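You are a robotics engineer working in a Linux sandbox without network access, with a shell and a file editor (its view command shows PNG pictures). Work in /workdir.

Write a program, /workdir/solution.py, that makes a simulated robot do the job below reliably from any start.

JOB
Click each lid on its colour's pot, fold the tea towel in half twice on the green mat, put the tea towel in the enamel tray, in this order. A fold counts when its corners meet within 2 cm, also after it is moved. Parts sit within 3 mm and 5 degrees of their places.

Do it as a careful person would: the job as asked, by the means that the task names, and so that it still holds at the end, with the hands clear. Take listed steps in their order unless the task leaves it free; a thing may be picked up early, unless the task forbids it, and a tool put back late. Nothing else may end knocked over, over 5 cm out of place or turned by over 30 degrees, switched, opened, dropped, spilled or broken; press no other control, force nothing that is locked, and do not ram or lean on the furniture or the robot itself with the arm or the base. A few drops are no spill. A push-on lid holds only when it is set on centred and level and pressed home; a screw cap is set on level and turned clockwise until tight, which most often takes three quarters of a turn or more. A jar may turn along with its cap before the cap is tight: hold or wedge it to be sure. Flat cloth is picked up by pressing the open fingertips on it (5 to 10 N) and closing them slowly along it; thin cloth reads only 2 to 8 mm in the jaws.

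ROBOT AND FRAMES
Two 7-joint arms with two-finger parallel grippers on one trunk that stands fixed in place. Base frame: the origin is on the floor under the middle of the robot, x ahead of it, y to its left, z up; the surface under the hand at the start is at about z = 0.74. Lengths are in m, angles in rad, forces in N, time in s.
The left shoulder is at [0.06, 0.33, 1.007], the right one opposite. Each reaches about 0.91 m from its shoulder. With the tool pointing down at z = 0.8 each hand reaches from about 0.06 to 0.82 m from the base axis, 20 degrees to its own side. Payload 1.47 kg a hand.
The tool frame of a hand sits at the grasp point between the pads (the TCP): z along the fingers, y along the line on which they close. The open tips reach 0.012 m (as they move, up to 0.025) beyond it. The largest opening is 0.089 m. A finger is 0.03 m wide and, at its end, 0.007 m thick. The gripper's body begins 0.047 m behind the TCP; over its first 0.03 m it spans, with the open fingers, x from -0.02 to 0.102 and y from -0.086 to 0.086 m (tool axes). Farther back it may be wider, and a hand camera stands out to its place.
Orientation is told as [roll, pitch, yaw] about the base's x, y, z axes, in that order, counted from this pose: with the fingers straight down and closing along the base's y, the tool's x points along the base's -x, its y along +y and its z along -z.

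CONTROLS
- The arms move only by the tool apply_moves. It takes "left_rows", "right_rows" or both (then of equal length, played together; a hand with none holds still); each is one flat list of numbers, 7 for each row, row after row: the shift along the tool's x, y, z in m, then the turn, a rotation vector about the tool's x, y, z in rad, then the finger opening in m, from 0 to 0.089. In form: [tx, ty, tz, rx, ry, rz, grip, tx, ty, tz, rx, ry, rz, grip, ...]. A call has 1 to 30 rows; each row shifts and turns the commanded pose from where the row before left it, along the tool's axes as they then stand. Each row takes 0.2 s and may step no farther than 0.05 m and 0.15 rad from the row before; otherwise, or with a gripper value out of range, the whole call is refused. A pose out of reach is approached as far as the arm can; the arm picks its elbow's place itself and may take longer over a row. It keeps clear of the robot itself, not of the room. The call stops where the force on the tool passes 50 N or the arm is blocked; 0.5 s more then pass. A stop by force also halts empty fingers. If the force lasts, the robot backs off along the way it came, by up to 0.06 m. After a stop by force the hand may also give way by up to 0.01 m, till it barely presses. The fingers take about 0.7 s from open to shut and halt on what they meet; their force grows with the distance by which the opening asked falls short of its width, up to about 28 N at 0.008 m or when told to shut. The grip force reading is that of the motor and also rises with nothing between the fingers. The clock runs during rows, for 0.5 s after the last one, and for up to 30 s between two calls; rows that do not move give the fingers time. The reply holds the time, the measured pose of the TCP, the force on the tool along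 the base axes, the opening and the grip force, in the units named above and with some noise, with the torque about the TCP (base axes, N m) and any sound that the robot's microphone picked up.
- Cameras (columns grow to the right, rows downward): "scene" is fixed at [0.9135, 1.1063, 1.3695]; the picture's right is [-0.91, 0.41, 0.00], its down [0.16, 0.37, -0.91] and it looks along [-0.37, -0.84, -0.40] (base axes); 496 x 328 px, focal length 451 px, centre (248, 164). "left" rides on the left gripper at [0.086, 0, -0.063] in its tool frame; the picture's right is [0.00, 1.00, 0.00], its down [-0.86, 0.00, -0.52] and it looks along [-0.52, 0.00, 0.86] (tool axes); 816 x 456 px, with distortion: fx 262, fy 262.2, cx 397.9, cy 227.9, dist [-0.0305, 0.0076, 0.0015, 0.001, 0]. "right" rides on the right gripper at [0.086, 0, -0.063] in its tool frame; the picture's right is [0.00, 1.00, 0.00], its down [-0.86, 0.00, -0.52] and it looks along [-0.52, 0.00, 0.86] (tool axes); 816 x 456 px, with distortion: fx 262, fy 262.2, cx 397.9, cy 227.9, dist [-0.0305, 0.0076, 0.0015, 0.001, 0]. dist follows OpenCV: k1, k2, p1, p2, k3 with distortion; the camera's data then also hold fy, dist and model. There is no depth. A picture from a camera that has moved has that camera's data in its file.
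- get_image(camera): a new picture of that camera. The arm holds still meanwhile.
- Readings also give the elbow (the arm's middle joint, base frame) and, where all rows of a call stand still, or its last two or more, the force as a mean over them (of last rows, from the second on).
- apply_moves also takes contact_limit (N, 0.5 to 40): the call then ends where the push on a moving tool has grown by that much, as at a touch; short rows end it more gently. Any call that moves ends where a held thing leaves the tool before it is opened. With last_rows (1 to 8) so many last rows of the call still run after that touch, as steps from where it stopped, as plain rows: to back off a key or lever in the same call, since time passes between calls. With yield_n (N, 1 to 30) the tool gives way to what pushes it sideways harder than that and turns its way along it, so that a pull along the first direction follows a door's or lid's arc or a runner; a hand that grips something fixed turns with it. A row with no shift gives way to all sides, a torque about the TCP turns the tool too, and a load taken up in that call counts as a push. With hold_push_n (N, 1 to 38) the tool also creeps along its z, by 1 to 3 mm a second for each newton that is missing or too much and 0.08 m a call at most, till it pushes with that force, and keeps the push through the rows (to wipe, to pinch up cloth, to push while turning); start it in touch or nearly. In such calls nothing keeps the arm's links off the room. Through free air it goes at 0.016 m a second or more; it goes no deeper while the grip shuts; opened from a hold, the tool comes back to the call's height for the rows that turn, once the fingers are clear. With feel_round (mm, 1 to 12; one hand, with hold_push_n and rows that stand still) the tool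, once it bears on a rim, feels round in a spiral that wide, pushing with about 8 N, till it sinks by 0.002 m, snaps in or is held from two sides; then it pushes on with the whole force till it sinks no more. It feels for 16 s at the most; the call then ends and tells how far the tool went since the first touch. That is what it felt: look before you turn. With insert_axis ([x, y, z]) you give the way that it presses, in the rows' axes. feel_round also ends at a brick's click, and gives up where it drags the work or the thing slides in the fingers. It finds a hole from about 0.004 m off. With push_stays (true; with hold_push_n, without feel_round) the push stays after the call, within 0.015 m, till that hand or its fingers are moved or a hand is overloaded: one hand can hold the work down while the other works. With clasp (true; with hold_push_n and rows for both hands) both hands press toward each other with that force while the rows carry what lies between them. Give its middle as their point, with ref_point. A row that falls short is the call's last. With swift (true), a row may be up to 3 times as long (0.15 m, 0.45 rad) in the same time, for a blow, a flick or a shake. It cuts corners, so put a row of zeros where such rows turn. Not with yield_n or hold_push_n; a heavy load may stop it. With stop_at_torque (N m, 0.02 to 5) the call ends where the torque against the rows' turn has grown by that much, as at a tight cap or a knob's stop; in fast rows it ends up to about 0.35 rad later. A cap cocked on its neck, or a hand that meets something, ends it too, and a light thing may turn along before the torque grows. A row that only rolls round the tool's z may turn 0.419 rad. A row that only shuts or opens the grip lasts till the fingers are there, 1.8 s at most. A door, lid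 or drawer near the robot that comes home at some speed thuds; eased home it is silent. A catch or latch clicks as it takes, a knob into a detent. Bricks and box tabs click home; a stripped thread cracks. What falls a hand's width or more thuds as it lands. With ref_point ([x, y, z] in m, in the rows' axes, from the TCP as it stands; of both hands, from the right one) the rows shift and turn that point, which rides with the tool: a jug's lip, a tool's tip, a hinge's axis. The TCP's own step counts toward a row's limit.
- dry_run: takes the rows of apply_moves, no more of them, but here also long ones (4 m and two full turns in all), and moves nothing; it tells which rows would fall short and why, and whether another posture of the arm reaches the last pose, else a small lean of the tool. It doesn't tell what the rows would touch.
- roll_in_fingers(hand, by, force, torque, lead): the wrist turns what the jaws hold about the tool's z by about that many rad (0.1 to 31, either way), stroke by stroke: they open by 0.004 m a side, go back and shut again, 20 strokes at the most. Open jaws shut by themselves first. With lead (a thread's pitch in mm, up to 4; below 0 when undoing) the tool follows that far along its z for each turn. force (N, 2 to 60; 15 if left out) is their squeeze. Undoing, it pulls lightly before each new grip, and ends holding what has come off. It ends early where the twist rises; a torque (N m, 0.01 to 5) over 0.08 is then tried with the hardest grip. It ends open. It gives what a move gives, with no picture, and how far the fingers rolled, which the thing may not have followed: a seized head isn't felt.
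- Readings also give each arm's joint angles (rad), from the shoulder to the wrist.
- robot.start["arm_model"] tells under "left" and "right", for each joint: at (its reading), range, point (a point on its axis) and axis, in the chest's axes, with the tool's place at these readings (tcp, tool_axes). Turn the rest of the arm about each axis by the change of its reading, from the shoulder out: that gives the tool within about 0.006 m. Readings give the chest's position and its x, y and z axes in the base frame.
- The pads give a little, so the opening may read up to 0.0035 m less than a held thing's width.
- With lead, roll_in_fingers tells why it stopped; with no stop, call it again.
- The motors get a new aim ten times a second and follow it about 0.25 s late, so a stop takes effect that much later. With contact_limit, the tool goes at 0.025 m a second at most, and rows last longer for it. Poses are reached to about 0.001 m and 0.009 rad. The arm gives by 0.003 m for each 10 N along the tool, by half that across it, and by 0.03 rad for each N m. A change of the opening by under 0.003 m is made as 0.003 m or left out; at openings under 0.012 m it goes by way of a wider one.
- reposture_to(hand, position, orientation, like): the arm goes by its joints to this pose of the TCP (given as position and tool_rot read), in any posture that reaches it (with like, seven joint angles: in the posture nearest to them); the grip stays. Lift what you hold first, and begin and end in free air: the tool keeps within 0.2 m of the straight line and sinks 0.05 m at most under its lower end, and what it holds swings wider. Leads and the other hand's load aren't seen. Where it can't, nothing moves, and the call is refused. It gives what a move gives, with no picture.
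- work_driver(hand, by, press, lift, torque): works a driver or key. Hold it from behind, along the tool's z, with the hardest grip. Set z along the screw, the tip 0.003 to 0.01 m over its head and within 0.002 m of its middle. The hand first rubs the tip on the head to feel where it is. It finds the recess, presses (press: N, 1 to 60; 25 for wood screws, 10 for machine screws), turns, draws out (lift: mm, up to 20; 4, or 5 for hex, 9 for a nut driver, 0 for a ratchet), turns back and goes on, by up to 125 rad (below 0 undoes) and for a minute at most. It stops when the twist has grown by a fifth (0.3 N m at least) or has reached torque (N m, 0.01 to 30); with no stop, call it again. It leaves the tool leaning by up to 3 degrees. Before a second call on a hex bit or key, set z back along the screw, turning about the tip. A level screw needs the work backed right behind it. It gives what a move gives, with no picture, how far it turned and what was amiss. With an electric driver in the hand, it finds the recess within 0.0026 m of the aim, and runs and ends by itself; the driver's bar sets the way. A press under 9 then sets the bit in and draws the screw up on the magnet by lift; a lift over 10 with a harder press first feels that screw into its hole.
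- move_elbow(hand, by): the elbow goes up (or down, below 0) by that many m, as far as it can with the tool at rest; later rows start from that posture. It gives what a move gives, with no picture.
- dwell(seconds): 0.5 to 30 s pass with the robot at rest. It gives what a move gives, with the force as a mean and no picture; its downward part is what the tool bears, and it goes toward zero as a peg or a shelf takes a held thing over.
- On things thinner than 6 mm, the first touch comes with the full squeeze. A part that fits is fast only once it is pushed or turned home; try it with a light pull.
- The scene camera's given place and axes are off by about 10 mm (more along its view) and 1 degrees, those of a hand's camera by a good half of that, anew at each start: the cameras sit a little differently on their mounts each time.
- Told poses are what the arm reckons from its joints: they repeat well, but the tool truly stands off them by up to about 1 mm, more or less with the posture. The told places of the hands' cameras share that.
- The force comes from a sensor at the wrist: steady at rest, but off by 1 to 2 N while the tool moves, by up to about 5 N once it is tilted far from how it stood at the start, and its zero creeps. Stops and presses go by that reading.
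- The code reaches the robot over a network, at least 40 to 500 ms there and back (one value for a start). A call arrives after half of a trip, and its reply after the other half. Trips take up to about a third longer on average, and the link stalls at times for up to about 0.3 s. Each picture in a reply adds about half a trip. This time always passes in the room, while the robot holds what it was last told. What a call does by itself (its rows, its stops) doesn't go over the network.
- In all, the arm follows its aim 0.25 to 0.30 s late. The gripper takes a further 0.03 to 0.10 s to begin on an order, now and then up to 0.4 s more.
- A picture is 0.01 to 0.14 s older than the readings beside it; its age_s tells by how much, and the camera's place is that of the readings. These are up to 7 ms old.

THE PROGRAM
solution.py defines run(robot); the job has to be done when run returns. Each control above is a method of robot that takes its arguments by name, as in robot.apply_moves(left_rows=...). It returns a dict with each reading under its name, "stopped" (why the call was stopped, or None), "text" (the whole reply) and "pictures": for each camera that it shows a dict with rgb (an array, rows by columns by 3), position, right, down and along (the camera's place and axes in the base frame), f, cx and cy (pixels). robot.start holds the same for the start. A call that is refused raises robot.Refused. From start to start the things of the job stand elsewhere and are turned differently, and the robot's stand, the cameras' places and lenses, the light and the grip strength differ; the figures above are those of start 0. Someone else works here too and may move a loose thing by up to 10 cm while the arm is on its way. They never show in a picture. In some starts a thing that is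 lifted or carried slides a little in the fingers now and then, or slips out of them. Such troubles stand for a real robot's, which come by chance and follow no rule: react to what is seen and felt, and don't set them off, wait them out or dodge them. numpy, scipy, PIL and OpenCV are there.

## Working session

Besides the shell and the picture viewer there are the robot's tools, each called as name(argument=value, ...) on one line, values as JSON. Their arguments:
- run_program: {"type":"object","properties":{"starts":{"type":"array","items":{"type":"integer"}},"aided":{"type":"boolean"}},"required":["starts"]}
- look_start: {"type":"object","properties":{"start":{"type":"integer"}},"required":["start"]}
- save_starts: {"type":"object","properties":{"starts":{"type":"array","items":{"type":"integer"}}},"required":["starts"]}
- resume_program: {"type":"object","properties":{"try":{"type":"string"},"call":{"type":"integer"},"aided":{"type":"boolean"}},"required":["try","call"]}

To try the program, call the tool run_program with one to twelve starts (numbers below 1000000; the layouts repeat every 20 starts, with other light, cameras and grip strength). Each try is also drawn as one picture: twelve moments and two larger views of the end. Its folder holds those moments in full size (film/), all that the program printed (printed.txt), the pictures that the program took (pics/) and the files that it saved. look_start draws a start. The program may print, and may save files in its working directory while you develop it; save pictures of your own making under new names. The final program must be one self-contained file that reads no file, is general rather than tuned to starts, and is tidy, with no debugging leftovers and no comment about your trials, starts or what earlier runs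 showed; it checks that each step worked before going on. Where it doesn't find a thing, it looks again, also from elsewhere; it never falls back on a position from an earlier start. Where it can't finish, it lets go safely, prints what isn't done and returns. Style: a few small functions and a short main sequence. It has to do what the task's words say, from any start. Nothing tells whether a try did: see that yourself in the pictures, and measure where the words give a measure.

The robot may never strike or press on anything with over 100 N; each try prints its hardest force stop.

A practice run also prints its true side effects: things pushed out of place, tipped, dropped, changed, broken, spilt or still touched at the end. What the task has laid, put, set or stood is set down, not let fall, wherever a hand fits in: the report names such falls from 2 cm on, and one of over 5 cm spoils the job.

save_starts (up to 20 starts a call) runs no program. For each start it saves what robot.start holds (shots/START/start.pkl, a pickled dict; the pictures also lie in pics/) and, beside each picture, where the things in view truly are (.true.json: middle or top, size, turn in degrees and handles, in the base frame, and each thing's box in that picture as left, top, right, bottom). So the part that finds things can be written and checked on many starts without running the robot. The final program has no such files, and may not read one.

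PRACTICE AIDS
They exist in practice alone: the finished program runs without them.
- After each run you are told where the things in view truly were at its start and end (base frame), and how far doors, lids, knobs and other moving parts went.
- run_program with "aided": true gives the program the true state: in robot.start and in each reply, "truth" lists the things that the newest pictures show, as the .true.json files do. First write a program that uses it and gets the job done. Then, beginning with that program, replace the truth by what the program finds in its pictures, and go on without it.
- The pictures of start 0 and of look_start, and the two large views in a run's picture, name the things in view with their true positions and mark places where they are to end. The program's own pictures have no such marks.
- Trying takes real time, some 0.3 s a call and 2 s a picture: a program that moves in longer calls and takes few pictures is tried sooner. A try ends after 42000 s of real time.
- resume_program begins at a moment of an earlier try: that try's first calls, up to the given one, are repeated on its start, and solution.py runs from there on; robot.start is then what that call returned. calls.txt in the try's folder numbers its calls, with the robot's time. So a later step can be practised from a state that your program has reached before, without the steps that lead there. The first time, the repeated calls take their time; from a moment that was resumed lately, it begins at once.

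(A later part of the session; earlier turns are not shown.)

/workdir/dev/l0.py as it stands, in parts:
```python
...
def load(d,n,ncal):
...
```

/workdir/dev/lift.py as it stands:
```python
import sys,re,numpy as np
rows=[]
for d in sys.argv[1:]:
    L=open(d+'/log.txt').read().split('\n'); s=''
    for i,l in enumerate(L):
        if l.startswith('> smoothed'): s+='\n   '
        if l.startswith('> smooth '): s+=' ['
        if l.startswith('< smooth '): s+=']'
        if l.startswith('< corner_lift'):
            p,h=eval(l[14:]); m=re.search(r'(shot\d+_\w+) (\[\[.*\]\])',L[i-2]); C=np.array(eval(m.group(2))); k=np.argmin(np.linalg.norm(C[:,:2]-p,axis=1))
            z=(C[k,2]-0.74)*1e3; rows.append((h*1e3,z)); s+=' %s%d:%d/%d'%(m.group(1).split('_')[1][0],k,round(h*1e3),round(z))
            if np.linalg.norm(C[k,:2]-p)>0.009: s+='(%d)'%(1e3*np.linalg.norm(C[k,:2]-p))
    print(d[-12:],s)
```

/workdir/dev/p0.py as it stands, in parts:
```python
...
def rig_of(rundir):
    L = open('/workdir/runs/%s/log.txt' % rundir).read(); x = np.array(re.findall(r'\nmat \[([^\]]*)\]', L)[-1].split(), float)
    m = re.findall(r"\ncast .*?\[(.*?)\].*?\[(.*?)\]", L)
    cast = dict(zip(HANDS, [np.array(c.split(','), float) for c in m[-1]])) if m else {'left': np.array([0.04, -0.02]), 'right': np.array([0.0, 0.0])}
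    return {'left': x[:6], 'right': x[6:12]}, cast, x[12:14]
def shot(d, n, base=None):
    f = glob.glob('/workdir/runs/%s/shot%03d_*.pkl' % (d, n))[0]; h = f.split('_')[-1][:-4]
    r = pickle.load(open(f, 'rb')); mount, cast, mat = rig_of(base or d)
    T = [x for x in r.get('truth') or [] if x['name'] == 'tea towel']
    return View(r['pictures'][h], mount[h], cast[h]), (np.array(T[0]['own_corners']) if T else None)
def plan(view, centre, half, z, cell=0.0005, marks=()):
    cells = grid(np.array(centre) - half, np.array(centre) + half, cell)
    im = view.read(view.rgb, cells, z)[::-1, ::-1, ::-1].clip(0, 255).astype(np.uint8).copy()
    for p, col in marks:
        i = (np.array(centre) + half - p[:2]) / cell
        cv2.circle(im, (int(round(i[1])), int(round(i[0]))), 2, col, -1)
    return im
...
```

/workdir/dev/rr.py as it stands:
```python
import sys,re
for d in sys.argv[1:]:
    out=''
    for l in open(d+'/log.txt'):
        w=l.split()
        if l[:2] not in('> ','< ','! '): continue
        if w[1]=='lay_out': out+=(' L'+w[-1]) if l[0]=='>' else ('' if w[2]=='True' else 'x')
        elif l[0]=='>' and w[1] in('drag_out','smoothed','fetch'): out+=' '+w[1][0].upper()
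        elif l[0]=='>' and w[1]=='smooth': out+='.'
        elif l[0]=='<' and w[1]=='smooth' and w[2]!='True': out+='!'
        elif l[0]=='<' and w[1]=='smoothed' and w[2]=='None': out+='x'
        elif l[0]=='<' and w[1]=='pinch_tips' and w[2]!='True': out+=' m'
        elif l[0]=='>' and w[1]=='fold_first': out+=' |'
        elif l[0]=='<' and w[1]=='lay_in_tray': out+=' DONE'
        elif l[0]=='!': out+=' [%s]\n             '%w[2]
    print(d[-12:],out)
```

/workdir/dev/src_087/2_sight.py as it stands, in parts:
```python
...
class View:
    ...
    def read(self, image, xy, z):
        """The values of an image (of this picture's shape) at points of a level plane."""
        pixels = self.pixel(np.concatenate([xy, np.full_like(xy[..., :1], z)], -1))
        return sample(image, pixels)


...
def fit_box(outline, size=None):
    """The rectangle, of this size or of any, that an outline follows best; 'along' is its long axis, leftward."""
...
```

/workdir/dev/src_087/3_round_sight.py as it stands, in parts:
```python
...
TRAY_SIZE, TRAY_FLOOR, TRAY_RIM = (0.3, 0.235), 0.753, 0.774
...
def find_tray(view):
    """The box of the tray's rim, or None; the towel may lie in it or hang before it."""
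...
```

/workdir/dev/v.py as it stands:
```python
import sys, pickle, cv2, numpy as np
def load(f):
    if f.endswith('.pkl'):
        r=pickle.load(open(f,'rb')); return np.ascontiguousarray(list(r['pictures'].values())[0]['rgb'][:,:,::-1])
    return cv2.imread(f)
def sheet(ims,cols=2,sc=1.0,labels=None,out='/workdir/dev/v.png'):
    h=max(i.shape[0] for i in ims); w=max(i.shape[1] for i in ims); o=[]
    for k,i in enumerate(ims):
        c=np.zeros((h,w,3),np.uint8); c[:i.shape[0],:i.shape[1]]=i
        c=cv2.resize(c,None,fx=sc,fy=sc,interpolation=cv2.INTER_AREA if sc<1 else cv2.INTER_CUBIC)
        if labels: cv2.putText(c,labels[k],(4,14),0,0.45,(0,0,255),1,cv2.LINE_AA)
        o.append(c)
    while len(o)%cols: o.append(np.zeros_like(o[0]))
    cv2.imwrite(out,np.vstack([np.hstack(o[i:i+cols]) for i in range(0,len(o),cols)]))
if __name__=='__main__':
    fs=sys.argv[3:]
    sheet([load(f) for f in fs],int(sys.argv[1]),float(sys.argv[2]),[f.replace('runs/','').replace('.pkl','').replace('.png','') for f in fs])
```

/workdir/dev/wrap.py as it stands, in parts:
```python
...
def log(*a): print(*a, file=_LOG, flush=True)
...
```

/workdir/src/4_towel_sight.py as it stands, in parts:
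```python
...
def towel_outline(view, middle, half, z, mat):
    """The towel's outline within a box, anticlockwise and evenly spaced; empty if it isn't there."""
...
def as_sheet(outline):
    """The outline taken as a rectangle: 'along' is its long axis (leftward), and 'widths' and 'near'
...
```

run_program(starts=[224,228,229,230,231,232,233,234,235,236,238,239], aided=true)

```text
start 224: the program ran to its end; ended at 286 s after 135 calls; force stops 0; side effects: none; picture: runs/088_start224/film.png
truly, at the start (base frame, m): pot lid middle [0.307, 0.208, 0.757], turned -90.0 degrees; pot lid middle [0.276, 0.415, 0.755], turned 94.0 degrees; pot lid middle [0.308, 0.125, 0.757], turned -91.0 degrees; pot lid middle [0.307, 0.27, 0.757], turned -90.0 degrees; pot lid middle [0.268, 0.331, 0.755], turned 110.0 degrees; tea towel middle [0.384, -0.417, 0.762], its own corners [[0.388, -0.371, 0.741], [0.472, -0.528, 0.745], [0.419, -0.448, 0.804], [0.272, -0.313, 0.741]], 28% lying open; green mat top [0.5, -0.22, 0.74], turned 90.0 degrees; enamel tray top [0.55, 0.27, 0.753], turned -90.0 degrees; finger paint set middle [0.385, 0.27, 0.769], turned -90.0 degrees; finger paint board middle [0.475, 0.27, 0.744], turned -90.0 degrees; enamel tray middle [0.55, 0.27, 0.761], turned -90.0 degrees
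truly, at the end (base frame, m): pot lid middle [0.307, 0.208, 0.757], turned -90.0 degrees; pot lid middle [0.276, 0.415, 0.755], turned 94.0 degrees; pot lid middle [0.308, 0.125, 0.757], turned -91.0 degrees; pot lid middle [0.307, 0.27, 0.757], turned -90.0 degrees; pot lid middle [0.268, 0.331, 0.755], turned 110.0 degrees; tea towel middle [0.551, 0.263, 0.757], its own corners [[0.476, 0.359, 0.757], [0.475, 0.372, 0.755], [0.472, 0.369, 0.755], [0.476, 0.363, 0.761]], 26% lying open; green mat top [0.5, -0.22, 0.74], turned 90.0 degrees; enamel tray top [0.55, 0.27, 0.753], turned -90.0 degrees; finger paint set middle [0.385, 0.27, 0.769], turned -90.0 degrees; finger paint board middle [0.475, 0.27, 0.744], turned -90.0 degrees; enamel tray middle [0.55, 0.27, 0.761], turned -90.0 degrees; drying rack middle [0.58, 0.615, 0.754], turned -90.0 degrees

start 228: the program ran to its end; ended at 364 s after 166 calls; force stops 0; side effects: none; picture: runs/088_start228/film.png
truly, at the start (base frame, m): pot lid middle [0.307, 0.209, 0.757], turned -90.0 degrees; pot lid middle [0.307, 0.393, 0.757], turned -90.0 degrees; pot lid middle [0.275, 0.111, 0.753], turned -23.0 degrees; pot lid middle [0.307, 0.27, 0.757], turned -90.0 degrees; pot lid middle [0.282, 0.331, 0.757], turned 7.0 degrees; tea towel middle [0.368, -0.378, 0.761], its own corners [[0.382, -0.325, 0.741], [0.452, -0.491, 0.744], [0.374, -0.443, 0.812], [0.27, -0.291, 0.741]], 27% lying open; green mat top [0.5, -0.22, 0.74], turned 90.0 degrees; enamel tray top [0.55, 0.27, 0.753], turned -90.0 degrees; finger paint set middle [0.385, 0.27, 0.769], turned -90.0 degrees; finger paint board middle [0.475, 0.27, 0.744], turned -90.0 degrees; enamel tray middle [0.55, 0.27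, 0.761], turned -90.0 degrees
truly, at the end (base frame, m): pot lid middle [0.307, 0.209, 0.757], turned -90.0 degrees; pot lid middle [0.307, 0.393, 0.757], turned -90.0 degrees; pot lid middle [0.275, 0.111, 0.753], turned -23.0 degrees; pot lid middle [0.307, 0.27, 0.757], turned -90.0 degrees; pot lid middle [0.282, 0.331, 0.757], turned 7.0 degrees; tea towel middle [0.556, 0.266, 0.757], its own corners [[0.474, 0.368, 0.754], [0.478, 0.364, 0.761], [0.485, 0.368, 0.76], [0.472, 0.362, 0.754]], 26% lying open; green mat top [0.5, -0.22, 0.74], turned 90.0 degrees; enamel tray top [0.55, 0.27, 0.753], turned -90.0 degrees; finger paint set middle [0.385, 0.27, 0.769], turned -90.0 degrees; finger paint board middle [0.475, 0.27, 0.744], turned -90.0 degrees; enamel tray middle [0.55, 0.27, 0.761], turned -90.0 degrees; drying rack middle [0.58, 0.615, 0.754], turned -90.0 degrees

start 229: the program ran to its end; ended at 271 s after 141 calls; force stops 0; side effects: none; picture: runs/088_start229/film.png
truly, at the start (base frame, m): pot lid middle [0.407, 0.109, 0.757], turned -90.0 degrees; pot lid middle [0.407, 0.293, 0.757], turned -90.0 degrees; pot lid middle [0.382, 0.009, 0.754], turned -22.0 degrees; pot lid middle [0.407, 0.17, 0.757], turned -90.0 degrees; pot lid middle [0.407, 0.232, 0.757], turned -90.0 degrees; tea towel middle [0.476, -0.511, 0.762], its own corners [[0.499, -0.46, 0.741], [0.525, -0.644, 0.743], [0.503, -0.571, 0.791], [0.409, -0.383, 0.741]], 27% lying open; green mat top [0.6, -0.32, 0.74], turned 90.0 degrees; enamel tray top [0.65, 0.17, 0.753], turned -90.0 degrees; finger paint set middle [0.485, 0.17, 0.769], turned -90.0 degrees; finger paint board middle [0.575, 0.17, 0.744], turned -90.0 degrees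; enamel tray middle [0.65, 0.17, 0.761], turned -90.0 degrees
truly, at the end (base frame, m): pot lid middle [0.407, 0.109, 0.757], turned -90.0 degrees; pot lid middle [0.407, 0.293, 0.757], turned -90.0 degrees; pot lid middle [0.382, 0.009, 0.754], turned -22.0 degrees; pot lid middle [0.407, 0.17, 0.757], turned -90.0 degrees; pot lid middle [0.407, 0.232, 0.757], turned -90.0 degrees; tea towel middle [0.646, 0.17, 0.757], its own corners [[0.574, 0.273, 0.765], [0.569, 0.269, 0.754], [0.572, 0.277, 0.76], [0.57, 0.268, 0.762]], 26% lying open; green mat top [0.6, -0.32, 0.74], turned 90.0 degrees; enamel tray top [0.65, 0.17, 0.753], turned -90.0 degrees; finger paint set middle [0.485, 0.17, 0.769], turned -90.0 degrees; finger paint board middle [0.575, 0.17, 0.744], turned -90.0 degrees; enamel tray middle [0.65, 0.17, 0.761], turned -90.0 degrees; drying rack middle [0.68, 0.515, 0.754], turned -90.0 degrees

start 230: the program ran to its end; ended at 307 s after 142 calls; force stops 0; side effects: none; picture: runs/088_start230/film.png
truly, at the start (base frame, m): pot lid middle [0.457, 0.259, 0.757], turned -90.0 degrees; pot lid middle [0.42, 0.47, 0.754], turned -44.0 degrees; pot lid middle [0.417, 0.177, 0.754], turned -32.0 degrees; pot lid middle [0.457, 0.32, 0.757], turned -90.0 degrees; pot lid middle [0.457, 0.382, 0.757], turned -90.0 degrees; tea towel middle [0.505, -0.336, 0.76], its own corners [[0.512, -0.3, 0.741], [0.586, -0.447, 0.743], [0.527, -0.367, 0.787], [0.417, -0.248, 0.741]], 28% lying open; green mat top [0.65, -0.17, 0.74], turned 90.0 degrees; enamel tray top [0.7, 0.32, 0.753], turned -90.0 degrees; finger paint set middle [0.535, 0.32, 0.769], turned -90.0 degrees; finger paint board middle [0.625, 0.32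, 0.744], turned -90.0 degrees; enamel tray middle [0.7, 0.32, 0.761], turned -90.0 degrees
truly, at the end (base frame, m): pot lid middle [0.457, 0.259, 0.757], turned -90.0 degrees; pot lid middle [0.42, 0.47, 0.754], turned -44.0 degrees; pot lid middle [0.417, 0.177, 0.754], turned -32.0 degrees; pot lid middle [0.457, 0.32, 0.757], turned -90.0 degrees; pot lid middle [0.457, 0.382, 0.757], turned -90.0 degrees; tea towel middle [0.703, 0.321, 0.757], its own corners [[0.632, 0.422, 0.762], [0.623, 0.42, 0.759], [0.623, 0.421, 0.761], [0.627, 0.417, 0.762]], 26% lying open; green mat top [0.65, -0.17, 0.74], turned 90.0 degrees; enamel tray top [0.7, 0.32, 0.753], turned -90.0 degrees; finger paint set middle [0.535, 0.32, 0.769], turned -90.0 degrees; finger paint board middle [0.625, 0.32, 0.744], turned -90.0 degrees; enamel tray middle [0.7, 0.32, 0.761], turned -90.0 degrees; drying rack middle [0.73, 0.665, 0.754], turned -90.0 degrees

start 231: the program ran to its end; ended at 347 s after 145 calls; force stops 0; side effects: none; picture: runs/088_start231/film.png
truly, at the start (base frame, m): pot lid middle [0.357, 0.308, 0.757], turned -90.0 degrees; pot lid middle [0.315, 0.496, 0.754], turned -57.0 degrees; pot lid middle [0.318, 0.23, 0.755], turned -134.0 degrees; pot lid middle [0.357, 0.37, 0.757], turned -90.0 degrees; pot lid middle [0.357, 0.432, 0.757], turned -90.0 degrees; tea towel middle [0.414, -0.301, 0.761], its own corners [[0.448, -0.252, 0.741], [0.478, -0.428, 0.743], [0.387, -0.431, 0.749], [0.339, -0.18, 0.741]], 31% lying open; green mat top [0.55, -0.12, 0.74], turned 90.0 degrees; enamel tray top [0.6, 0.37, 0.753], turned -90.0 degrees; finger paint set middle [0.435, 0.37, 0.769], turned -90.0 degrees; finger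 paint board middle [0.525, 0.37, 0.744], turned -90.0 degrees; enamel tray middle [0.6, 0.37, 0.761], turned -90.0 degrees; drying rack middle [0.63, 0.715, 0.754], turned -90.0 degrees
truly, at the end (base frame, m): pot lid middle [0.357, 0.308, 0.757], turned -90.0 degrees; pot lid middle [0.315, 0.496, 0.754], turned -57.0 degrees; pot lid middle [0.318, 0.23, 0.755], turned -134.0 degrees; pot lid middle [0.357, 0.37, 0.757], turned -90.0 degrees; pot lid middle [0.357, 0.432, 0.757], turned -90.0 degrees; tea towel middle [0.603, 0.366, 0.757], its own corners [[0.524, 0.465, 0.759], [0.523, 0.471, 0.755], [0.521, 0.469, 0.754], [0.532, 0.465, 0.761]], 26% lying open; green mat top [0.55, -0.12, 0.74], turned 90.0 degrees; enamel tray top [0.6, 0.37, 0.753], turned -90.0 degrees; finger paint set middle [0.435, 0.37, 0.769], turned -90.0 degrees; finger paint board middle [0.525, 0.37, 0.744], turned -90.0 degrees; enamel tray middle [0.6, 0.37, 0.761], turned -90.0 degrees; drying rack middle [0.63, 0.715, 0.754], turned -90.0 degrees

start 232: the program ran to its end; ended at 407 s after 194 calls; force stops 0; side effects: none; picture: runs/088_start232/film.png
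truly, at the start (base frame, m): pot lid middle [0.307, 0.209, 0.757], turned -90.0 degrees; pot lid middle [0.277, 0.426, 0.754], turned -109.0 degrees; pot lid middle [0.31, 0.1, 0.754], turned 62.0 degrees; pot lid middle [0.266, 0.275, 0.754], turned -2.0 degrees; pot lid middle [0.307, 0.332, 0.757], turned -90.0 degrees; tea towel middle [0.363, -0.399, 0.76], its own corners [[0.372, -0.369, 0.741], [0.443, -0.532, 0.749], [0.391, -0.446, 0.797], [0.258, -0.3, 0.741]], 26% lying open; green mat top [0.5, -0.22, 0.74], turned 90.0 degrees; enamel tray top [0.55, 0.27, 0.753], turned -90.0 degrees; finger paint set middle [0.385, 0.27, 0.769], turned -90.0 degrees; finger paint board middle [0.475, 0.27, 0.744], turned -90.0 degrees; enamel tray middle [0.55, 0.27, 0.761], turned -90.0 degrees
truly, at the end (base frame, m): pot lid middle [0.307, 0.209, 0.757], turned -90.0 degrees; pot lid middle [0.277, 0.426, 0.754], turned -109.0 degrees; pot lid middle [0.31, 0.1, 0.754], turned 62.0 degrees; pot lid middle [0.266, 0.275, 0.754], turned -2.0 degrees; pot lid middle [0.307, 0.332, 0.757], turned -90.0 degrees; tea towel middle [0.556, 0.267, 0.757], its own corners [[0.484, 0.369, 0.761], [0.475, 0.368, 0.756], [0.479, 0.37, 0.758], [0.48, 0.368, 0.76]], 26% lying open; green mat top [0.5, -0.22, 0.74], turned 90.0 degrees; enamel tray top [0.55, 0.27, 0.753], turned -90.0 degrees; finger paint set middle [0.385, 0.27, 0.769], turned -90.0 degrees; finger paint board middle [0.475, 0.27, 0.744], turned -90.0 degrees; enamel tray middle [0.55, 0.27, 0.761], turned -90.0 degrees; drying rack middle [0.58, 0.615, 0.754], turned -90.0 degrees

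start 233: the program ran to its end; ended at 359 s after 151 calls; force stops 0; side effects: none; picture: runs/088_start233/film.png
truly, at the start (base frame, m): pot lid middle [0.307, 0.208, 0.757], turned -90.0 degrees; pot lid middle [0.307, 0.393, 0.757], turned -90.0 degrees; pot lid middle [0.307, 0.147, 0.757], turned -90.0 degrees; pot lid middle [0.307, 0.27, 0.757], turned -90.0 degrees; pot lid middle [0.307, 0.332, 0.757], turned -90.0 degrees; tea towel middle [0.386, -0.353, 0.761], its own corners [[0.402, -0.308, 0.741], [0.438, -0.493, 0.745], [0.402, -0.431, 0.795], [0.298, -0.249, 0.741]], 24% lying open; green mat top [0.5, -0.22, 0.74], turned 90.0 degrees; enamel tray top [0.55, 0.27, 0.753], turned -90.0 degrees; finger paint set middle [0.385, 0.27, 0.769], turned -90.0 degrees; finger paint board middle [0.475, 0.27, 0.744], turned -90.0 degrees; enamel tray middle [0.55, 0.27, 0.761], turned -90.0 degrees
truly, at the end (base frame, m): pot lid middle [0.307, 0.208, 0.757], turned -90.0 degrees; pot lid middle [0.307, 0.393, 0.757], turned -90.0 degrees; pot lid middle [0.307, 0.147, 0.757], turned -90.0 degrees; pot lid middle [0.307, 0.27, 0.757], turned -90.0 degrees; pot lid middle [0.307, 0.332, 0.757], turned -90.0 degrees; tea towel middle [0.555, 0.268, 0.757], its own corners [[0.482, 0.368, 0.766], [0.474, 0.363, 0.76], [0.474, 0.369, 0.764], [0.473, 0.363, 0.764]], 26% lying open; green mat top [0.5, -0.22, 0.74], turned 90.0 degrees; enamel tray top [0.55, 0.27, 0.753], turned -90.0 degrees; finger paint set middle [0.385, 0.27, 0.769], turned -90.0 degrees; finger paint board middle [0.475, 0.27, 0.744], turned -90.0 degrees; enamel tray middle [0.55, 0.27, 0.761], turned -90.0 degrees; drying rack middle [0.58,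 0.615, 0.754], turned -90.0 degrees

start 234: the program ran to its end; ended at 398 s after 180 calls; force stops 0; side effects: none; picture: runs/088_start234/film.png
truly, at the start (base frame, m): pot lid middle [0.557, 0.259, 0.757], turned -90.0 degrees; pot lid middle [0.554, 0.477, 0.757], turned 95.0 degrees; pot lid middle [0.557, 0.197, 0.757], turned -90.0 degrees; pot lid middle [0.557, 0.32, 0.757], turned -90.0 degrees; pot lid middle [0.557, 0.382, 0.757], turned -90.0 degrees; tea towel middle [0.632, -0.327, 0.759], its own corners [[0.641, -0.278, 0.741], [0.734, -0.42, 0.744], [0.678, -0.372, 0.801], [0.515, -0.228, 0.741]], 30% lying open; green mat top [0.75, -0.17, 0.74], turned 90.0 degrees; enamel tray top [0.8, 0.32, 0.753], turned -90.0 degrees; finger paint set middle [0.635, 0.32, 0.769], turned -90.0 degrees
truly, at the end (base frame, m): pot lid middle [0.557, 0.259, 0.757], turned -90.0 degrees; pot lid middle [0.554, 0.477, 0.757], turned 95.0 degrees; pot lid middle [0.557, 0.197, 0.757], turned -90.0 degrees; pot lid middle [0.557, 0.32, 0.757], turned -90.0 degrees; pot lid middle [0.557, 0.382, 0.757], turned -90.0 degrees; tea towel middle [0.797, 0.312, 0.759], its own corners [[0.727, 0.416, 0.758], [0.726, 0.422, 0.755], [0.725, 0.421, 0.754], [0.731, 0.416, 0.768]], 26% lying open; green mat top [0.75, -0.17, 0.74], turned 90.0 degrees; enamel tray top [0.8, 0.32, 0.753], turned -90.0 degrees; finger paint set middle [0.635, 0.32, 0.769], turned -90.0 degrees; finger paint board middle [0.725, 0.32, 0.744], turned -90.0 degrees; enamel tray middle [0.8, 0.32, 0.761], turned -90.0 degrees; drying rack middle [0.83, 0.665, 0.754], turned -90.0 degrees

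start 235: the program ran to its end; ended at 358 s after 179 calls; force stops 0; side effects: none; picture: runs/088_start235/film.png
truly, at the start (base frame, m): pot lid middle [0.373, 0.193, 0.757], turned 89.0 degrees; pot lid middle [0.316, 0.415, 0.754], turned -57.0 degrees; pot lid middle [0.366, 0.114, 0.757], turned -77.0 degrees; pot lid middle [0.357, 0.27, 0.757], turned -90.0 degrees; pot lid middle [0.357, 0.332, 0.757], turned -90.0 degrees; tea towel middle [0.419, -0.405, 0.762], its own corners [[0.417, -0.363, 0.745], [0.507, -0.503, 0.743], [0.459, -0.447, 0.793], [0.322, -0.293, 0.742]], 24% lying open; green mat top [0.55, -0.22, 0.74], turned 90.0 degrees; enamel tray top [0.6, 0.27, 0.753], turned -90.0 degrees; finger paint set middle [0.435, 0.27, 0.769], turned -90.0 degrees; finger paint board middle [0.525, 0.27, 0.744], turned -90.0 degrees; enamel tray middle [0.6, 0.27, 0.761], turned -90.0 degrees
truly, at the end (base frame, m): pot lid middle [0.373, 0.193, 0.757], turned 89.0 degrees; pot lid middle [0.316, 0.416, 0.754], turned -57.0 degrees; pot lid middle [0.366, 0.114, 0.757], turned -77.0 degrees; pot lid middle [0.357, 0.27, 0.757], turned -90.0 degrees; pot lid middle [0.357, 0.332, 0.757], turned -90.0 degrees; tea towel middle [0.598, 0.264, 0.759], its own corners [[0.534, 0.372, 0.759], [0.53, 0.374, 0.758], [0.529, 0.376, 0.755], [0.537, 0.367, 0.764]], 25% lying open; green mat top [0.55, -0.22, 0.74], turned 90.0 degrees; enamel tray top [0.6, 0.27, 0.753], turned -90.0 degrees; finger paint set middle [0.435, 0.27, 0.769], turned -90.0 degrees; finger paint board middle [0.525, 0.27, 0.744], turned -90.0 degrees; enamel tray middle [0.6, 0.27, 0.761], turned -90.0 degrees; drying rack middle [0.63, 0.615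, 0.754], turned -90.0 degrees

start 236: the program ran to its end; ended at 1157 s after 563 calls; force stops 0; side effects: none; picture: runs/088_start236/film.png
truly, at the start (base frame, m): pot lid middle [0.357, 0.258, 0.757], turned -90.0 degrees; pot lid middle [0.332, 0.473, 0.754], turned -22.0 degrees; pot lid middle [0.357, 0.197, 0.757], turned -90.0 degrees; pot lid middle [0.357, 0.32, 0.757], turned -90.0 degrees; pot lid middle [0.357, 0.382, 0.757], turned -90.0 degrees; tea towel middle [0.432, -0.355, 0.762], its own corners [[0.437, -0.325, 0.742], [0.468, -0.496, 0.746], [0.449, -0.413, 0.805], [0.354, -0.245, 0.741]], 24% lying open; green mat top [0.55, -0.17, 0.74], turned 90.0 degrees; enamel tray top [0.6, 0.32, 0.753], turned -90.0 degrees; finger paint set middle [0.435, 0.32, 0.769], turned -90.0 degrees; finger paint board middle [0.525, 0.32, 0.744], turned -90.0 degrees; enamel tray middle [0.6, 0.32, 0.761], turned -90.0 degrees
truly, at the end (base frame, m): pot lid middle [0.371, 0.266, 0.757], turned -86.0 degrees; pot lid middle [0.33, 0.478, 0.754], turned -17.0 degrees; pot lid middle [0.375, 0.205, 0.757], turned -86.0 degrees; pot lid middle [0.366, 0.328, 0.757], turned -86.0 degrees; pot lid middle [0.361, 0.389, 0.757], turned -86.0 degrees; tea towel middle [0.378, -0.471, 0.743], its own corners [[0.479, -0.548, 0.75], [0.486, -0.543, 0.738], [0.487, -0.539, 0.733], [0.474, -0.539, 0.749]], 25% lying open; green mat top [0.55, -0.17, 0.74], turned 90.0 degrees; enamel tray top [0.608, 0.346, 0.753], turned -86.0 degrees; finger paint set middle [0.444, 0.334, 0.769], turned -86.0 degrees; finger paint board middle [0.533, 0.34, 0.744], turned -86.0 degrees; enamel tray middle [0.608, 0.346, 0.761], turned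 -86.0 degrees
Not done: fold the tea towel twice and put it in the tray (the tray is not in sight).

start 238: the program ran to its end; ended at 823 s after 344 calls; force stops 0; side effects: none; picture: runs/088_start238/film.png
truly, at the start (base frame, m): pot lid middle [0.307, 0.309, 0.757], turned -90.0 degrees; pot lid middle [0.277, 0.537, 0.753], turned -146.0 degrees; pot lid middle [0.3, 0.203, 0.755], turned 114.0 degrees; pot lid middle [0.307, 0.37, 0.757], turned -90.0 degrees; pot lid middle [0.307, 0.432, 0.757], turned -90.0 degrees; tea towel middle [0.359, -0.274, 0.76], its own corners [[0.36, -0.244, 0.746], [0.451, -0.369, 0.744], [0.39, -0.311, 0.795], [0.26, -0.183, 0.741]], 25% lying open; green mat top [0.5, -0.12, 0.74], turned 90.0 degrees; enamel tray top [0.55, 0.37, 0.753], turned -90.0 degrees; finger paint set middle [0.385, 0.37, 0.769], turned -90.0 degrees; finger paint board middle [0.475, 0.37, 0.744], turned -90.0 degrees; enamel tray middle [0.55, 0.37, 0.761], turned -90.0 degrees
truly, at the end (base frame, m): pot lid middle [0.307, 0.309, 0.757], turned -90.0 degrees; pot lid middle [0.277, 0.537, 0.753], turned -146.0 degrees; pot lid middle [0.3, 0.203, 0.755], turned 114.0 degrees; pot lid middle [0.307, 0.37, 0.757], turned -90.0 degrees; pot lid middle [0.307, 0.432, 0.757], turned -90.0 degrees; tea towel middle [0.549, 0.363, 0.757], its own corners [[0.474, 0.472, 0.758], [0.485, 0.463, 0.769], [0.475, 0.465, 0.769], [0.5, 0.451, 0.76]], 26% lying open; green mat top [0.5, -0.12, 0.74], turned 90.0 degrees; enamel tray top [0.55, 0.37, 0.753], turned -90.0 degrees; finger paint set middle [0.385, 0.37, 0.769], turned -90.0 degrees; finger paint board middle [0.475, 0.37, 0.744], turned -90.0 degrees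; enamel tray middle [0.55, 0.37, 0.761], turned -90.0 degrees; drying rack middle [0.58, 0.715, 0.754], turned -90.0 degrees
Not done: fold the tea towel twice and put it in the tray (the towel does not lie folded in the tray).

start 239: the program ran to its end; ended at 271 s after 135 calls; force stops 0; side effects: none; picture: runs/088_start239/film.png
truly, at the start (base frame, m): pot lid middle [0.307, 0.209, 0.757], turned -90.0 degrees; pot lid middle [0.307, 0.393, 0.757], turned -90.0 degrees; pot lid middle [0.3, 0.1, 0.754], turned 126.0 degrees; pot lid middle [0.307, 0.27, 0.757], turned -90.0 degrees; pot lid middle [0.307, 0.332, 0.757], turned -90.0 degrees; tea towel middle [0.388, -0.426, 0.759], its own corners [[0.391, -0.389, 0.746], [0.474, -0.533, 0.745], [0.43, -0.474, 0.784], [0.287, -0.321, 0.741]], 26% lying open; green mat top [0.5, -0.22, 0.74], turned 90.0 degrees; enamel tray top [0.55, 0.27, 0.753], turned -90.0 degrees; finger paint set middle [0.385, 0.27, 0.769], turned -90.0 degrees; finger paint board middle [0.475, 0.27, 0.744], turned -90.0 degrees; enamel tray middle [0.55, 0.27, 0.761], turned -90.0 degrees
truly, at the end (base frame, m): pot lid middle [0.307, 0.209, 0.757], turned -90.0 degrees; pot lid middle [0.307, 0.393, 0.757], turned -90.0 degrees; pot lid middle [0.3, 0.1, 0.754], turned 126.0 degrees; pot lid middle [0.307, 0.27, 0.757], turned -90.0 degrees; pot lid middle [0.307, 0.332, 0.757], turned -90.0 degrees; tea towel middle [0.554, 0.267, 0.757], its own corners [[0.482, 0.372, 0.759], [0.479, 0.374, 0.754], [0.482, 0.375, 0.754], [0.483, 0.37, 0.764]], 25% lying open; green mat top [0.5, -0.22, 0.74], turned 90.0 degrees; enamel tray top [0.55, 0.27, 0.753], turned -90.0 degrees; finger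 paint set middle [0.385, 0.27, 0.769], turned -90.0 degrees; finger paint board middle [0.475, 0.27, 0.744], turned -90.0 degrees; enamel tray middle [0.55, 0.27, 0.761], turned -90.0 degrees; drying rack middle [0.58, 0.615, 0.754], turned -90.0 degrees
```

```bash
cd /workdir; python3 dev/rr.py runs/088_*; python3 dev/tab.py runs/088_*; sed -i 's/< corner_close_up/< corner_lift/; s/l\[18:\]/l[14:]/' dev/lift.py; grep -n -B5 -A1 "< corner_lift" runs/088_start224/log.txt | head -40 | cut -c1-200
```

```text
088_start224  D L1 L1 L-1 S.. | L-1 DONE
088_start228  D L1 L1x D L1 L1 L-1 S.. | L-1 DONE
088_start229  D D L1 L-1 S.. | L-1 DONE
088_start230  D L1 L-1 L1 S.. | L-1 DONE
088_start231  D L1 L1 L-1 L1 S.. | L-1 DONE
088_start232  D L1 L1 L1x L1 L1 L-1 S... | L-1 DONE
088_start233  D L1 L1 L1 L-1 S.. | L-1 DONE
088_start234  D L1 L1 L-1x L1 L-1 S... | L-1 DONE
088_start235  D L1 L1 m L-1 S... | L-1 DONE
088_start236  D L1 L1 L1 D L1 L1 L1 L1 L-1 S.!x L1 L-1 S....x L1 L-1 S... | L-1 [fold_first]
              D L1x D L1 L1 L-1x L1 L-1x L-1 L1x L1 S.. | L-1 [lay_in_tray]
             
088_start238  D L1 L1 L-1 S.. | L-1 [lay_in_tray]
              F D L1 D L1 L1 L-1 L1x L1 L-1 S.. | L-1 [lay_in_tray]
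             
088_start239  D L1 L1 L-1 S.. | L-1 DONE
088_224 z (  1, 12,  1,  1) F2 ( -2, -7,  6)( -1,  8,  7)(  0,  6,  8) 15 T (  0, -4, -4)( -1,  9, -6)( -4,  6, -6) 13/13 
088_228 z (  1, 13,  1,  1) F2 (  2, -5,  5)(  3, -1, 16)(  0, -9, 14) 17 T ( -7, -4,  1)(-11,  0, -6)(-13, -6, -6) 16/14 
088_229 z (  3,  1,  5,  2) F2 (  2,-10,  1)( -3,  0,  2)( -4, -7,  8) 11 T ( -4, -5, -3)( -2,  4, -5)( -5, -4,-11) 13/ 9 
088_230 z (  1,  1,  2,  1) F2 (  0, -6,  5)(  2, -3, 10)(  0, -3, 12) 12 T ( -5, -5,  0)( -9, -1, -1)( -9, -2, -3) 10/ 9 
088_231 z (  1,  6,  1,  1) F2 (  7, -2,  2)(  4,  3,  7)(  1,  2,  8)  9 T ( -8,  0, -2)( -9,  6, -6)(-11,  4, -7) 14/12 
088_232 z (  1,  7,  1,  1) F2 (  5, -3,  0)(  0, -4,  3)(  1, -6,  3)  7 T ( -4, -1, -1)( -5,  1, -3)( -9, -1, -5) 10/ 9 
088_233 z (  3,  6,  4,  1) F2 (  2, -6,  7)(  1,  1,  7)( -9,-14, 11) 20 T ( -9, -5, -2)( -8,  1, -2)( -8, -5, -6) 11/10 
088_234 z (  6,  2,  1,  1) F2 (  1, -5,  6)( -2,  0, 12)( -4,  1, 13) 14 T ( -4,  0,-10)( -5,  6,-13)( -6,  5,-14) 16/ 8 
088_235 z (  2,  7,  6,  1) F2 ( -1, -1,  5)(  1,  1,  7)( -2,  5,  6)  8 T ( -3,  5, -5)( -7,  7, -6)( -8,  9, -9) 15/12 
088_236 z (  2,  1,  7,  7) fold_first the 
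088_236 z (  2,  1,  1,  4) F2 (  2, -2,  4)(  4, -9, 18)( -3,-13, 14) 21 lay_in_tray the
088_238 z (  1,  6,  5,  1) F2 (  4, -3,  0)(  4,  0,  7)( -1, -5,  9) 10 T ( -5, -2,  0)( -8,  1, -4)( -8, -4, -7) 11/ 9 lay_in_tray the
088_238 z (  1,  1, 10,  1) F2 (  7,  2,  4)(-23,-13,  5)( -7,  4, 15) 34 T (-10,  2,  0)( 15,-12, -9)(-11,  9,-11) 33/33 lay_in_tray the
088_239 z (  1,  2,  1,  1) F2 (  1, -1,  6)( -2,  2, 14)( -7,  4, 13) 15 T ( -1,  2, -5)( -4,  4,-10)( -1,  5,-10) 11/ 6 
106-  #64 shot015_left [[0.666, 0.022, 0.752], [0.675, -0.404, 0.741], [0.362, -0.411, 0.741], [0.357, 0.024, 0.741]] open 1.00 d [309, 313, 426, 435, 529, 533]
107-  #65 shot016_right [[0.666, 0.022, 0.752], [0.675, -0.404, 0.741], [0.362, -0.411, 0.741], [0.357, 0.024, 0.741]] open 1.00 d [309, 313, 426, 435, 529, 533]
108-  #66 t=133.4 real 1 l [0.4406, -0.0541, 0.794] [0.0, -0.0, -2.35] F[-0.2, 0.4, 0.7] gap 0.0851 0.0 r [0.4404, -0.3375, 0.7946] [0.0, -0.0, 2.37] F[0.2, 0.0, -0.2] gap 0.0847 0.1   D[309, 313, 426
109-  #67 shot017_left [[0.666, 0.022, 0.752], [0.675, -0.404, 0.741], [0.362, -0.411, 0.741], [0.357, 0.024, 0.741]] open 1.00 d [309, 313, 426, 435, 529, 533]
110-> corner_lift (View, View), [0.3738, 0.0116], [0.7119, -0.7023]
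111:< corner_lift ([0.3612, 0.022], -0.0049)
112-  #68 shot018_right [[0.666, 0.022, 0.752], [0.675, -0.404, 0.741], [0.362, -0.411, 0.741], [0.357, 0.024, 0.741]] open 1.00 d [309, 313, 426, 435, 529, 533]
113-> corner_lift (View, View), [0.3735, -0.4031], [0.7023, 0.7119]
114:< corner_lift ([0.3635, -0.4102], -0.0005)
115-< smooth True
--
125-  #77 shot019_left [[0.666, 0.02, 0.752], [0.678, -0.404, 0.741], [0.362, -0.411, 0.741], [0.357, 0.024, 0.741]] open 0.99 d [309, 316, 424, 435, 527, 535]
126-  #78 shot020_right [[0.666, 0.02, 0.752], [0.678, -0.404, 0.741], [0.362, -0.411, 0.741], [0.357, 0.024, 0.741]] open 0.99 d [309, 316, 424, 435, 527, 535]
127-  #79 t=153.4 real 1 l [0.6103, -0.0437, 0.7928] [-0.0, -0.0, 2.36] F[-0.1, 0.0, 0.4] gap 0.0844 0.1 r [0.6113, -0.3356, 0.7936] [0.0, -0.0, -2.35] F[0.4, 0.2, 0.2] gap 0.0844 0.1   D[309, 316, 42
128-  #80 shot021_left [[0.666, 0.02, 0.752], [0.678, -0.404, 0.741], [0.362, -0.411, 0.741], [0.357, 0.024, 0.741]] open 0.99 d [309, 316, 424, 435, 527, 535]
129-> corner_lift (View, View), [0.6758, 0.0238], [-0.7023, -0.7119]
130:< corner_lift ([0.6718, 0.0258], 0.0057)
131-  #81 shot022_right [[0.666, 0.02, 0.752], [0.678, -0.404, 0.741], [0.362, -0.411, 0.741], [0.357, 0.024, 0.741]] open 0.99 d [309, 316, 424, 435, 527, 535]
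132-> corner_lift (View, View), [0.6769, -0.4011], [-0.7119, 0.7023]
133:< corner_lift ([0.6785, -0.4066], -0.0010)
134-< smooth True
```

```bash
cd /workdir; python3 dev/lift.py runs/088_*; grep -n "MISHAP\|top_layer_off\|< folded\|< find_tray" runs/088_start236/log.txt runs/088_start238/log.txt | cut -c1-220; grep -n -A12 "> fetch" runs/088_start238/log.txt | cut -c1-250
```

```text
088_start224 
    [ l3:-5/1 r2:0/1] [ l0:6/12 r1:-1/1]
088_start228 
    [ l2:-4/1 r3:0/1] [ l1:7/13 r0:-1/1]
088_start229 
    [ l0:12/5 r1:-2/1 l0:4/3] [ l3:6/1 r2:7/5]
088_start230 
    [ l0:0/1 r1:9/1(12) r1:0/1] [ l3:0/1 r2:4/2(12)]
088_start231 
    [ l3:0/1 r2:0/1] [ l0:3/6 r1:2/1]
088_start232 
    [ l0:10/1(17) r1:0/1 l0:0/1(14)] [ l3:0/22(57) r2:0/1(51)] [ l3:10/14(9) l3:4/7]
088_start233 
    [ l0:1/3 r1:3/1(23)] [ l3:4/6 r2:3/4]
088_start234 
    [ l3:-4/1(18) r2:-1/1] [ l0:6/2 r1:3/1(12)] [ l3:27/3 l3:-10/6]
088_start235 
    [ l3:6/2 r2:0/1 l3:6/2 l3:6/2 l3:0/3] [ l0:0/7(55) r1:0/7(53)] [ r1:6/6]
088_start236 
    [ l1:0/1 r0:9/7 r0:11/8 r0:9/7 r0:9/7 r0:8/7]
    [ l2:6/1(17) r3:4/2 l2:11/1(10) l2:4/1(10) l2:0/1(18)] [ l1:0/19(114) r0:0/1(120)] [ l2:10/1(10) l2:0/1(14)] [ l1:6/12]
    [ l1:0/1 r0:10/8 r0:9/7 r0:9/7 r0:0/7] [ l2:0/1(43) r3:6/20(24)] [ r3:11/15 r3:8/7]
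    [ l2:0/2 r3:7/4 r3:6/4 r3:6/4 r3:6/4(9) r3:6/4] [ l1:0/1 r0:4/1]
088_start238 
    [ l2:-1/1 r3:0/1] [ l1:5/6 r0:4/5]
    [ l1:-2/1 r0:0/1] [ l2:-2/1 r3:14/25(18) r3:13/14 r3:10/11 r3:8/10 r3:8/10]
088_start239 
    [ l3:0/1 r2:1/1] [ l0:2/2 r1:0/1]
runs/088_start236/log.txt:535:< folded None
runs/088_start236/log.txt:536:! MISHAP fold_first the edges of the first fold do not meet
runs/088_start236/log.txt:803:< folded ([0.4619, -0.1543], [-0.0006, 1.0], 0.4482, 0.1624)
runs/088_start236/log.txt:829:< folded ([0.4226, -0.2043], [-0.0082, 1.0], 0.2244, 0.1625)
runs/088_start236/log.txt:830:> top_layer_off ([0.4226, -0.2043], [-0.0082, 1.0], 0.2244, 0.1625), [0.4244, -0.0985], 0.7500
runs/088_start236/log.txt:831:< top_layer_off 0.0070
runs/088_start236/log.txt:845:< find_tray None
runs/088_start236/log.txt:849:< find_tray None
runs/088_start236/log.txt:853:< find_tray None
runs/088_start236/log.txt:854:! MISHAP lay_in_tray the tray is not in sight
runs/088_start238/log.txt:153:< folded ([0.4585, -0.1005], [-0.0051, 1.0], 0.4389, 0.1594)
runs/088_start238/log.txt:179:< folded ([0.4209, -0.1643], [-0.0028, 1.0], 0.2200, 0.1598)
runs/088_start238/log.txt:180:> top_layer_off ([0.4209, -0.1643], [-0.0028, 1.0], 0.2200, 0.1598), [0.422, -0.0541], 0.7500
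runs/088_start238/log.txt:181:< top_layer_off 0.0070
runs/088_start238/log.txt:195:< find_tray ([0.5472, 0.3686], [-0.0003, 1.0], 0.3015, 0.2338)
runs/088_start238/log.txt:221:< find_tray ([0.5477, 0.3683], [-0.0022, 1.0], 0.3029, 0.2338)
runs/088_start238/log.txt:223:< folded None
runs/088_start238/log.txt:224:! MISHAP lay_in_tray the towel does not lie folded in the tray
runs/088_start238/log.txt:471:< folded ([0.4588, -0.0974], [-0.0002, 1.0], 0.4413, 0.1596)
runs/088_start238/log.txt:497:< folded ([0.4219, -0.1624], [0.0081, 1.0], 0.2238, 0.1609)
runs/088_start238/log.txt:498:> top_layer_off ([0.4219, -0.1624], [0.0081, 1.0], 0.2238, 0.1609), [0.4227, -0.0524], 0.7500
runs/088_start238/log.txt:499:< top_layer_off 0.0050
runs/088_start238/log.txt:513:< find_tray ([0.5469, 0.3682], [-0.0, 1.0], 0.3018, 0.2338)
runs/088_start238/log.txt:539:< find_tray ([0.5476, 0.3689], [-0.004, 1.0], 0.3012, 0.2333)
runs/088_start238/log.txt:541:< folded None
runs/088_start238/log.txt:542:! MISHAP lay_in_tray the towel does not lie folded in the tray
228:> fetch 
229-  #138 t=312.4 real 1 l [0.4495, 0.3299, 1.0059] [0.0, 0.45, 3.14] F[-0.6, 0.1, 0.3] gap 0.0889 0.0   D[5, 5, 5, 11, 9, 7] Z[17, 21, 21, 14] C[[470,469,757],[473,466,761],[478,468,761],[470,464,754]]
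230-  #139 shot031_left [[0.47, 0.469, 0.757], [0.473, 0.466, 0.761], [0.478, 0.468, 0.761], [0.47, 0.464, 0.754]] open 0.26 d [5, 5, 5, 11, 9, 7]
231-  #140 t=315.5 real 2 l [0.5449, 0.3123, 0.8517] [0.0, 0.0, -3.14] F[-0.1, -0.5, -0.2] gap 0.0601 0.1   D[5, 5, 5, 11, 9, 7] Z[17, 21, 21, 14] C[[470,469,757],[473,466,761],[478,468,761],[470,464,754]]
232-  #141 t=321.8 real 9 l [0.5458, 0.3122, 0.7804] [0.0, 0.0, -3.14] F[-0.7, -0.2, 2.5] gap 0.0601 0.1 {'contact_limit': 3} stopped in row 27 (left hand): the force on the tool changed by as much as was asked; the commanded pose now lies on the row
233-  #142 t=326.4 real 33 l [0.5469, 0.3118, 0.782] [-0.0, 0.0, -3.14] F[-0.1, 0.6, 7.4] gap 0.0109 28.4 {'hold_push_n': 7}  D[4, 5, 6, 10, 8, 7] Z[16, 21, 21, 14] C[[463,441,756],[465,438,761],[470,440,761],[463,437,754]]
234-  #143 t=329.7 real 17 l [0.5454, 0.3126, 1.1448] [-0.0, -0.0, -3.14] F[-0.2, 0.0, -0.1] gap 0.0104 27.9 r [0.3513, -0.4692, 1.0505] [-0.0, -0.0, -3.14] F[0.3, -0.2, 0.0] gap 0.0889 0.1   D[145, 21, 7, 147, 26, 143] Z[253, 255, 262, 142] C[[458,3
235-  #144 t=333.7 real 18 l [0.4691, -0.0015, 0.7854] [0.01, 0.0, -3.14] F[-0.2, 0.2, 1.7] gap 0.0096 27.5   D[81, 39, 32, 75, 68, 70] Z[5, 14, 1, 1] C[[383,-23,745],[386,8,754],[385,45,741],[455,16,741]]
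236-  #145 t=335.2 real 7 l [0.469, -0.0012, 0.7855] [0.01, -0.0, -3.14] F[-0.4, 0.0, 0.2] gap 0.0283 0.0   D[81, 35, 30, 79, 63, 71] Z[7, 13, 1, 1] C[[383,-22,747],[385,8,753],[380,41,741],[455,15,741]]
237-  #146 t=336.7 real 5 l [0.4688, -0.0011, 0.8151] [-0.0, -0.0, -3.14] F[-0.4, -0.2, -0.4] gap 0.0283 0.0   D[81, 35, 30, 78, 63, 71] Z[8, 13, 1, 1] C[[383,-22,748],[385,8,753],[381,41,741],[455,15,741]]
238-< fetch None
239-  #147 t=338.8 real 5 l [0.3987, 0.379, 1.021] [0.0, 0.0, 3.14] F[-0.3, -0.1, -0.2] gap 0.0889 0.1 r [0.4016, -0.1201, 1.1504] [0.0, 0.35, 3.14] F[1.0, 0.5, 0.9] gap 0.0889 0.1   D[80, 35, 31, 78, 64, 71] Z[6, 13, 1, 1] C[[384,-23,746],[385,8,753
240-  #148 shot032_right [[0.384, -0.023, 0.746], [0.385, 0.008, 0.753], [0.381, 0.041, 0.741], [0.455, 0.015, 0.741]] open 0.15 d [80, 35, 31, 78, 64, 71]
```

View /workdir/runs/088_start236/film.png

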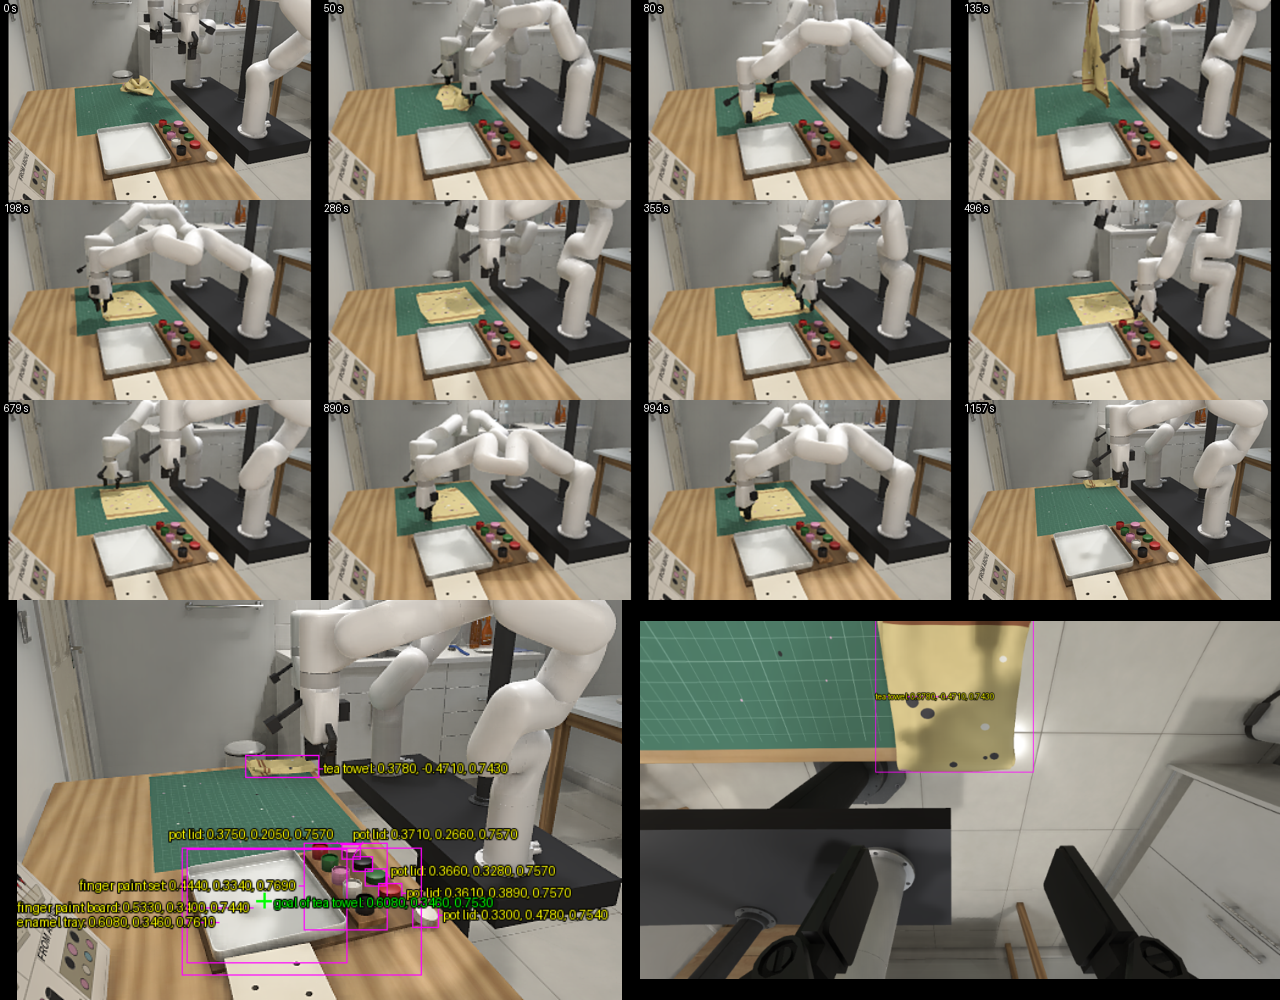

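```bash
cd /workdir; cat > /tmp/a.py <<'E'
exec(open('/workdir/dev/p0.py').read())
d='088_start236'; last=None
for f in sorted(glob.glob('/workdir/runs/%s/shot*.pkl'%d)):
    r=pickle.load(open(f,'rb')); t=[x for x in r['truth'] if x['name']=='finger paint board']
    if t and t[0]['centre']!=last: last=t[0]['centre']; print(f[-17:],last)
ims=[];labs=[]
for d in ('088_start238',):
    L=open('/workdir/runs/%s/log.txt'%d).read().split('\n')
    for i,l in enumerate(L):
        if l.startswith('< folded None'):
            n=int(re.search(r'shot(\d+)',[x for x in L[:i] if 'shot' in x][-1]).group(1))
            v,C=shot(d,n); mat=rig_of(d)[2]; tray=find_tray(v)
            o=towel_outline(v, tray.middle, np.array([0.2, 0.24]), TRAY_FLOOR + 0.006, mat)
            print(fit_box(o), as_sheet(o).widths*1e3)
            ims.append(plan(v,tray.middle,np.array([0.15,0.2]),0.759,0.0005,[(p,(255,0,0)) for p in o[::3]])); labs.append(str(n))
sheet(ims,2,1.0,labs)
E
python3 /tmp/a.py
```

```text
/shot001_left.pkl [0.525, 0.32, 0.744]
/shot055_left.pkl [0.533, 0.34, 0.744]
Box(middle=array([ 0.54,  0.35]), along=array([-0.06,  1.  ]), length=np.float64(0.24130429393018832), width=np.float64(0.18331185933240626)) [ 190.84  194.29  192.1   176.61  173.41  167.42  163.94  161.18  155.37  152.59  152.59  152.76  153.05  154.94  154.78  152.88  152.76  152.14  150.38  152.38  155.  ]
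Box(middle=array([ 0.54,  0.34]), along=array([-0.,  1.]), length=np.float64(0.24987622797045056), width=np.float64(0.17326306271653524)) [ 183.32  186.65  175.45  175.71  178.69  178.06  176.77  177.82  176.36  170.38  173.21  175.    173.83  171.32  166.41  157.03  153.58  151.74  150.25  151.95  156.31]
```

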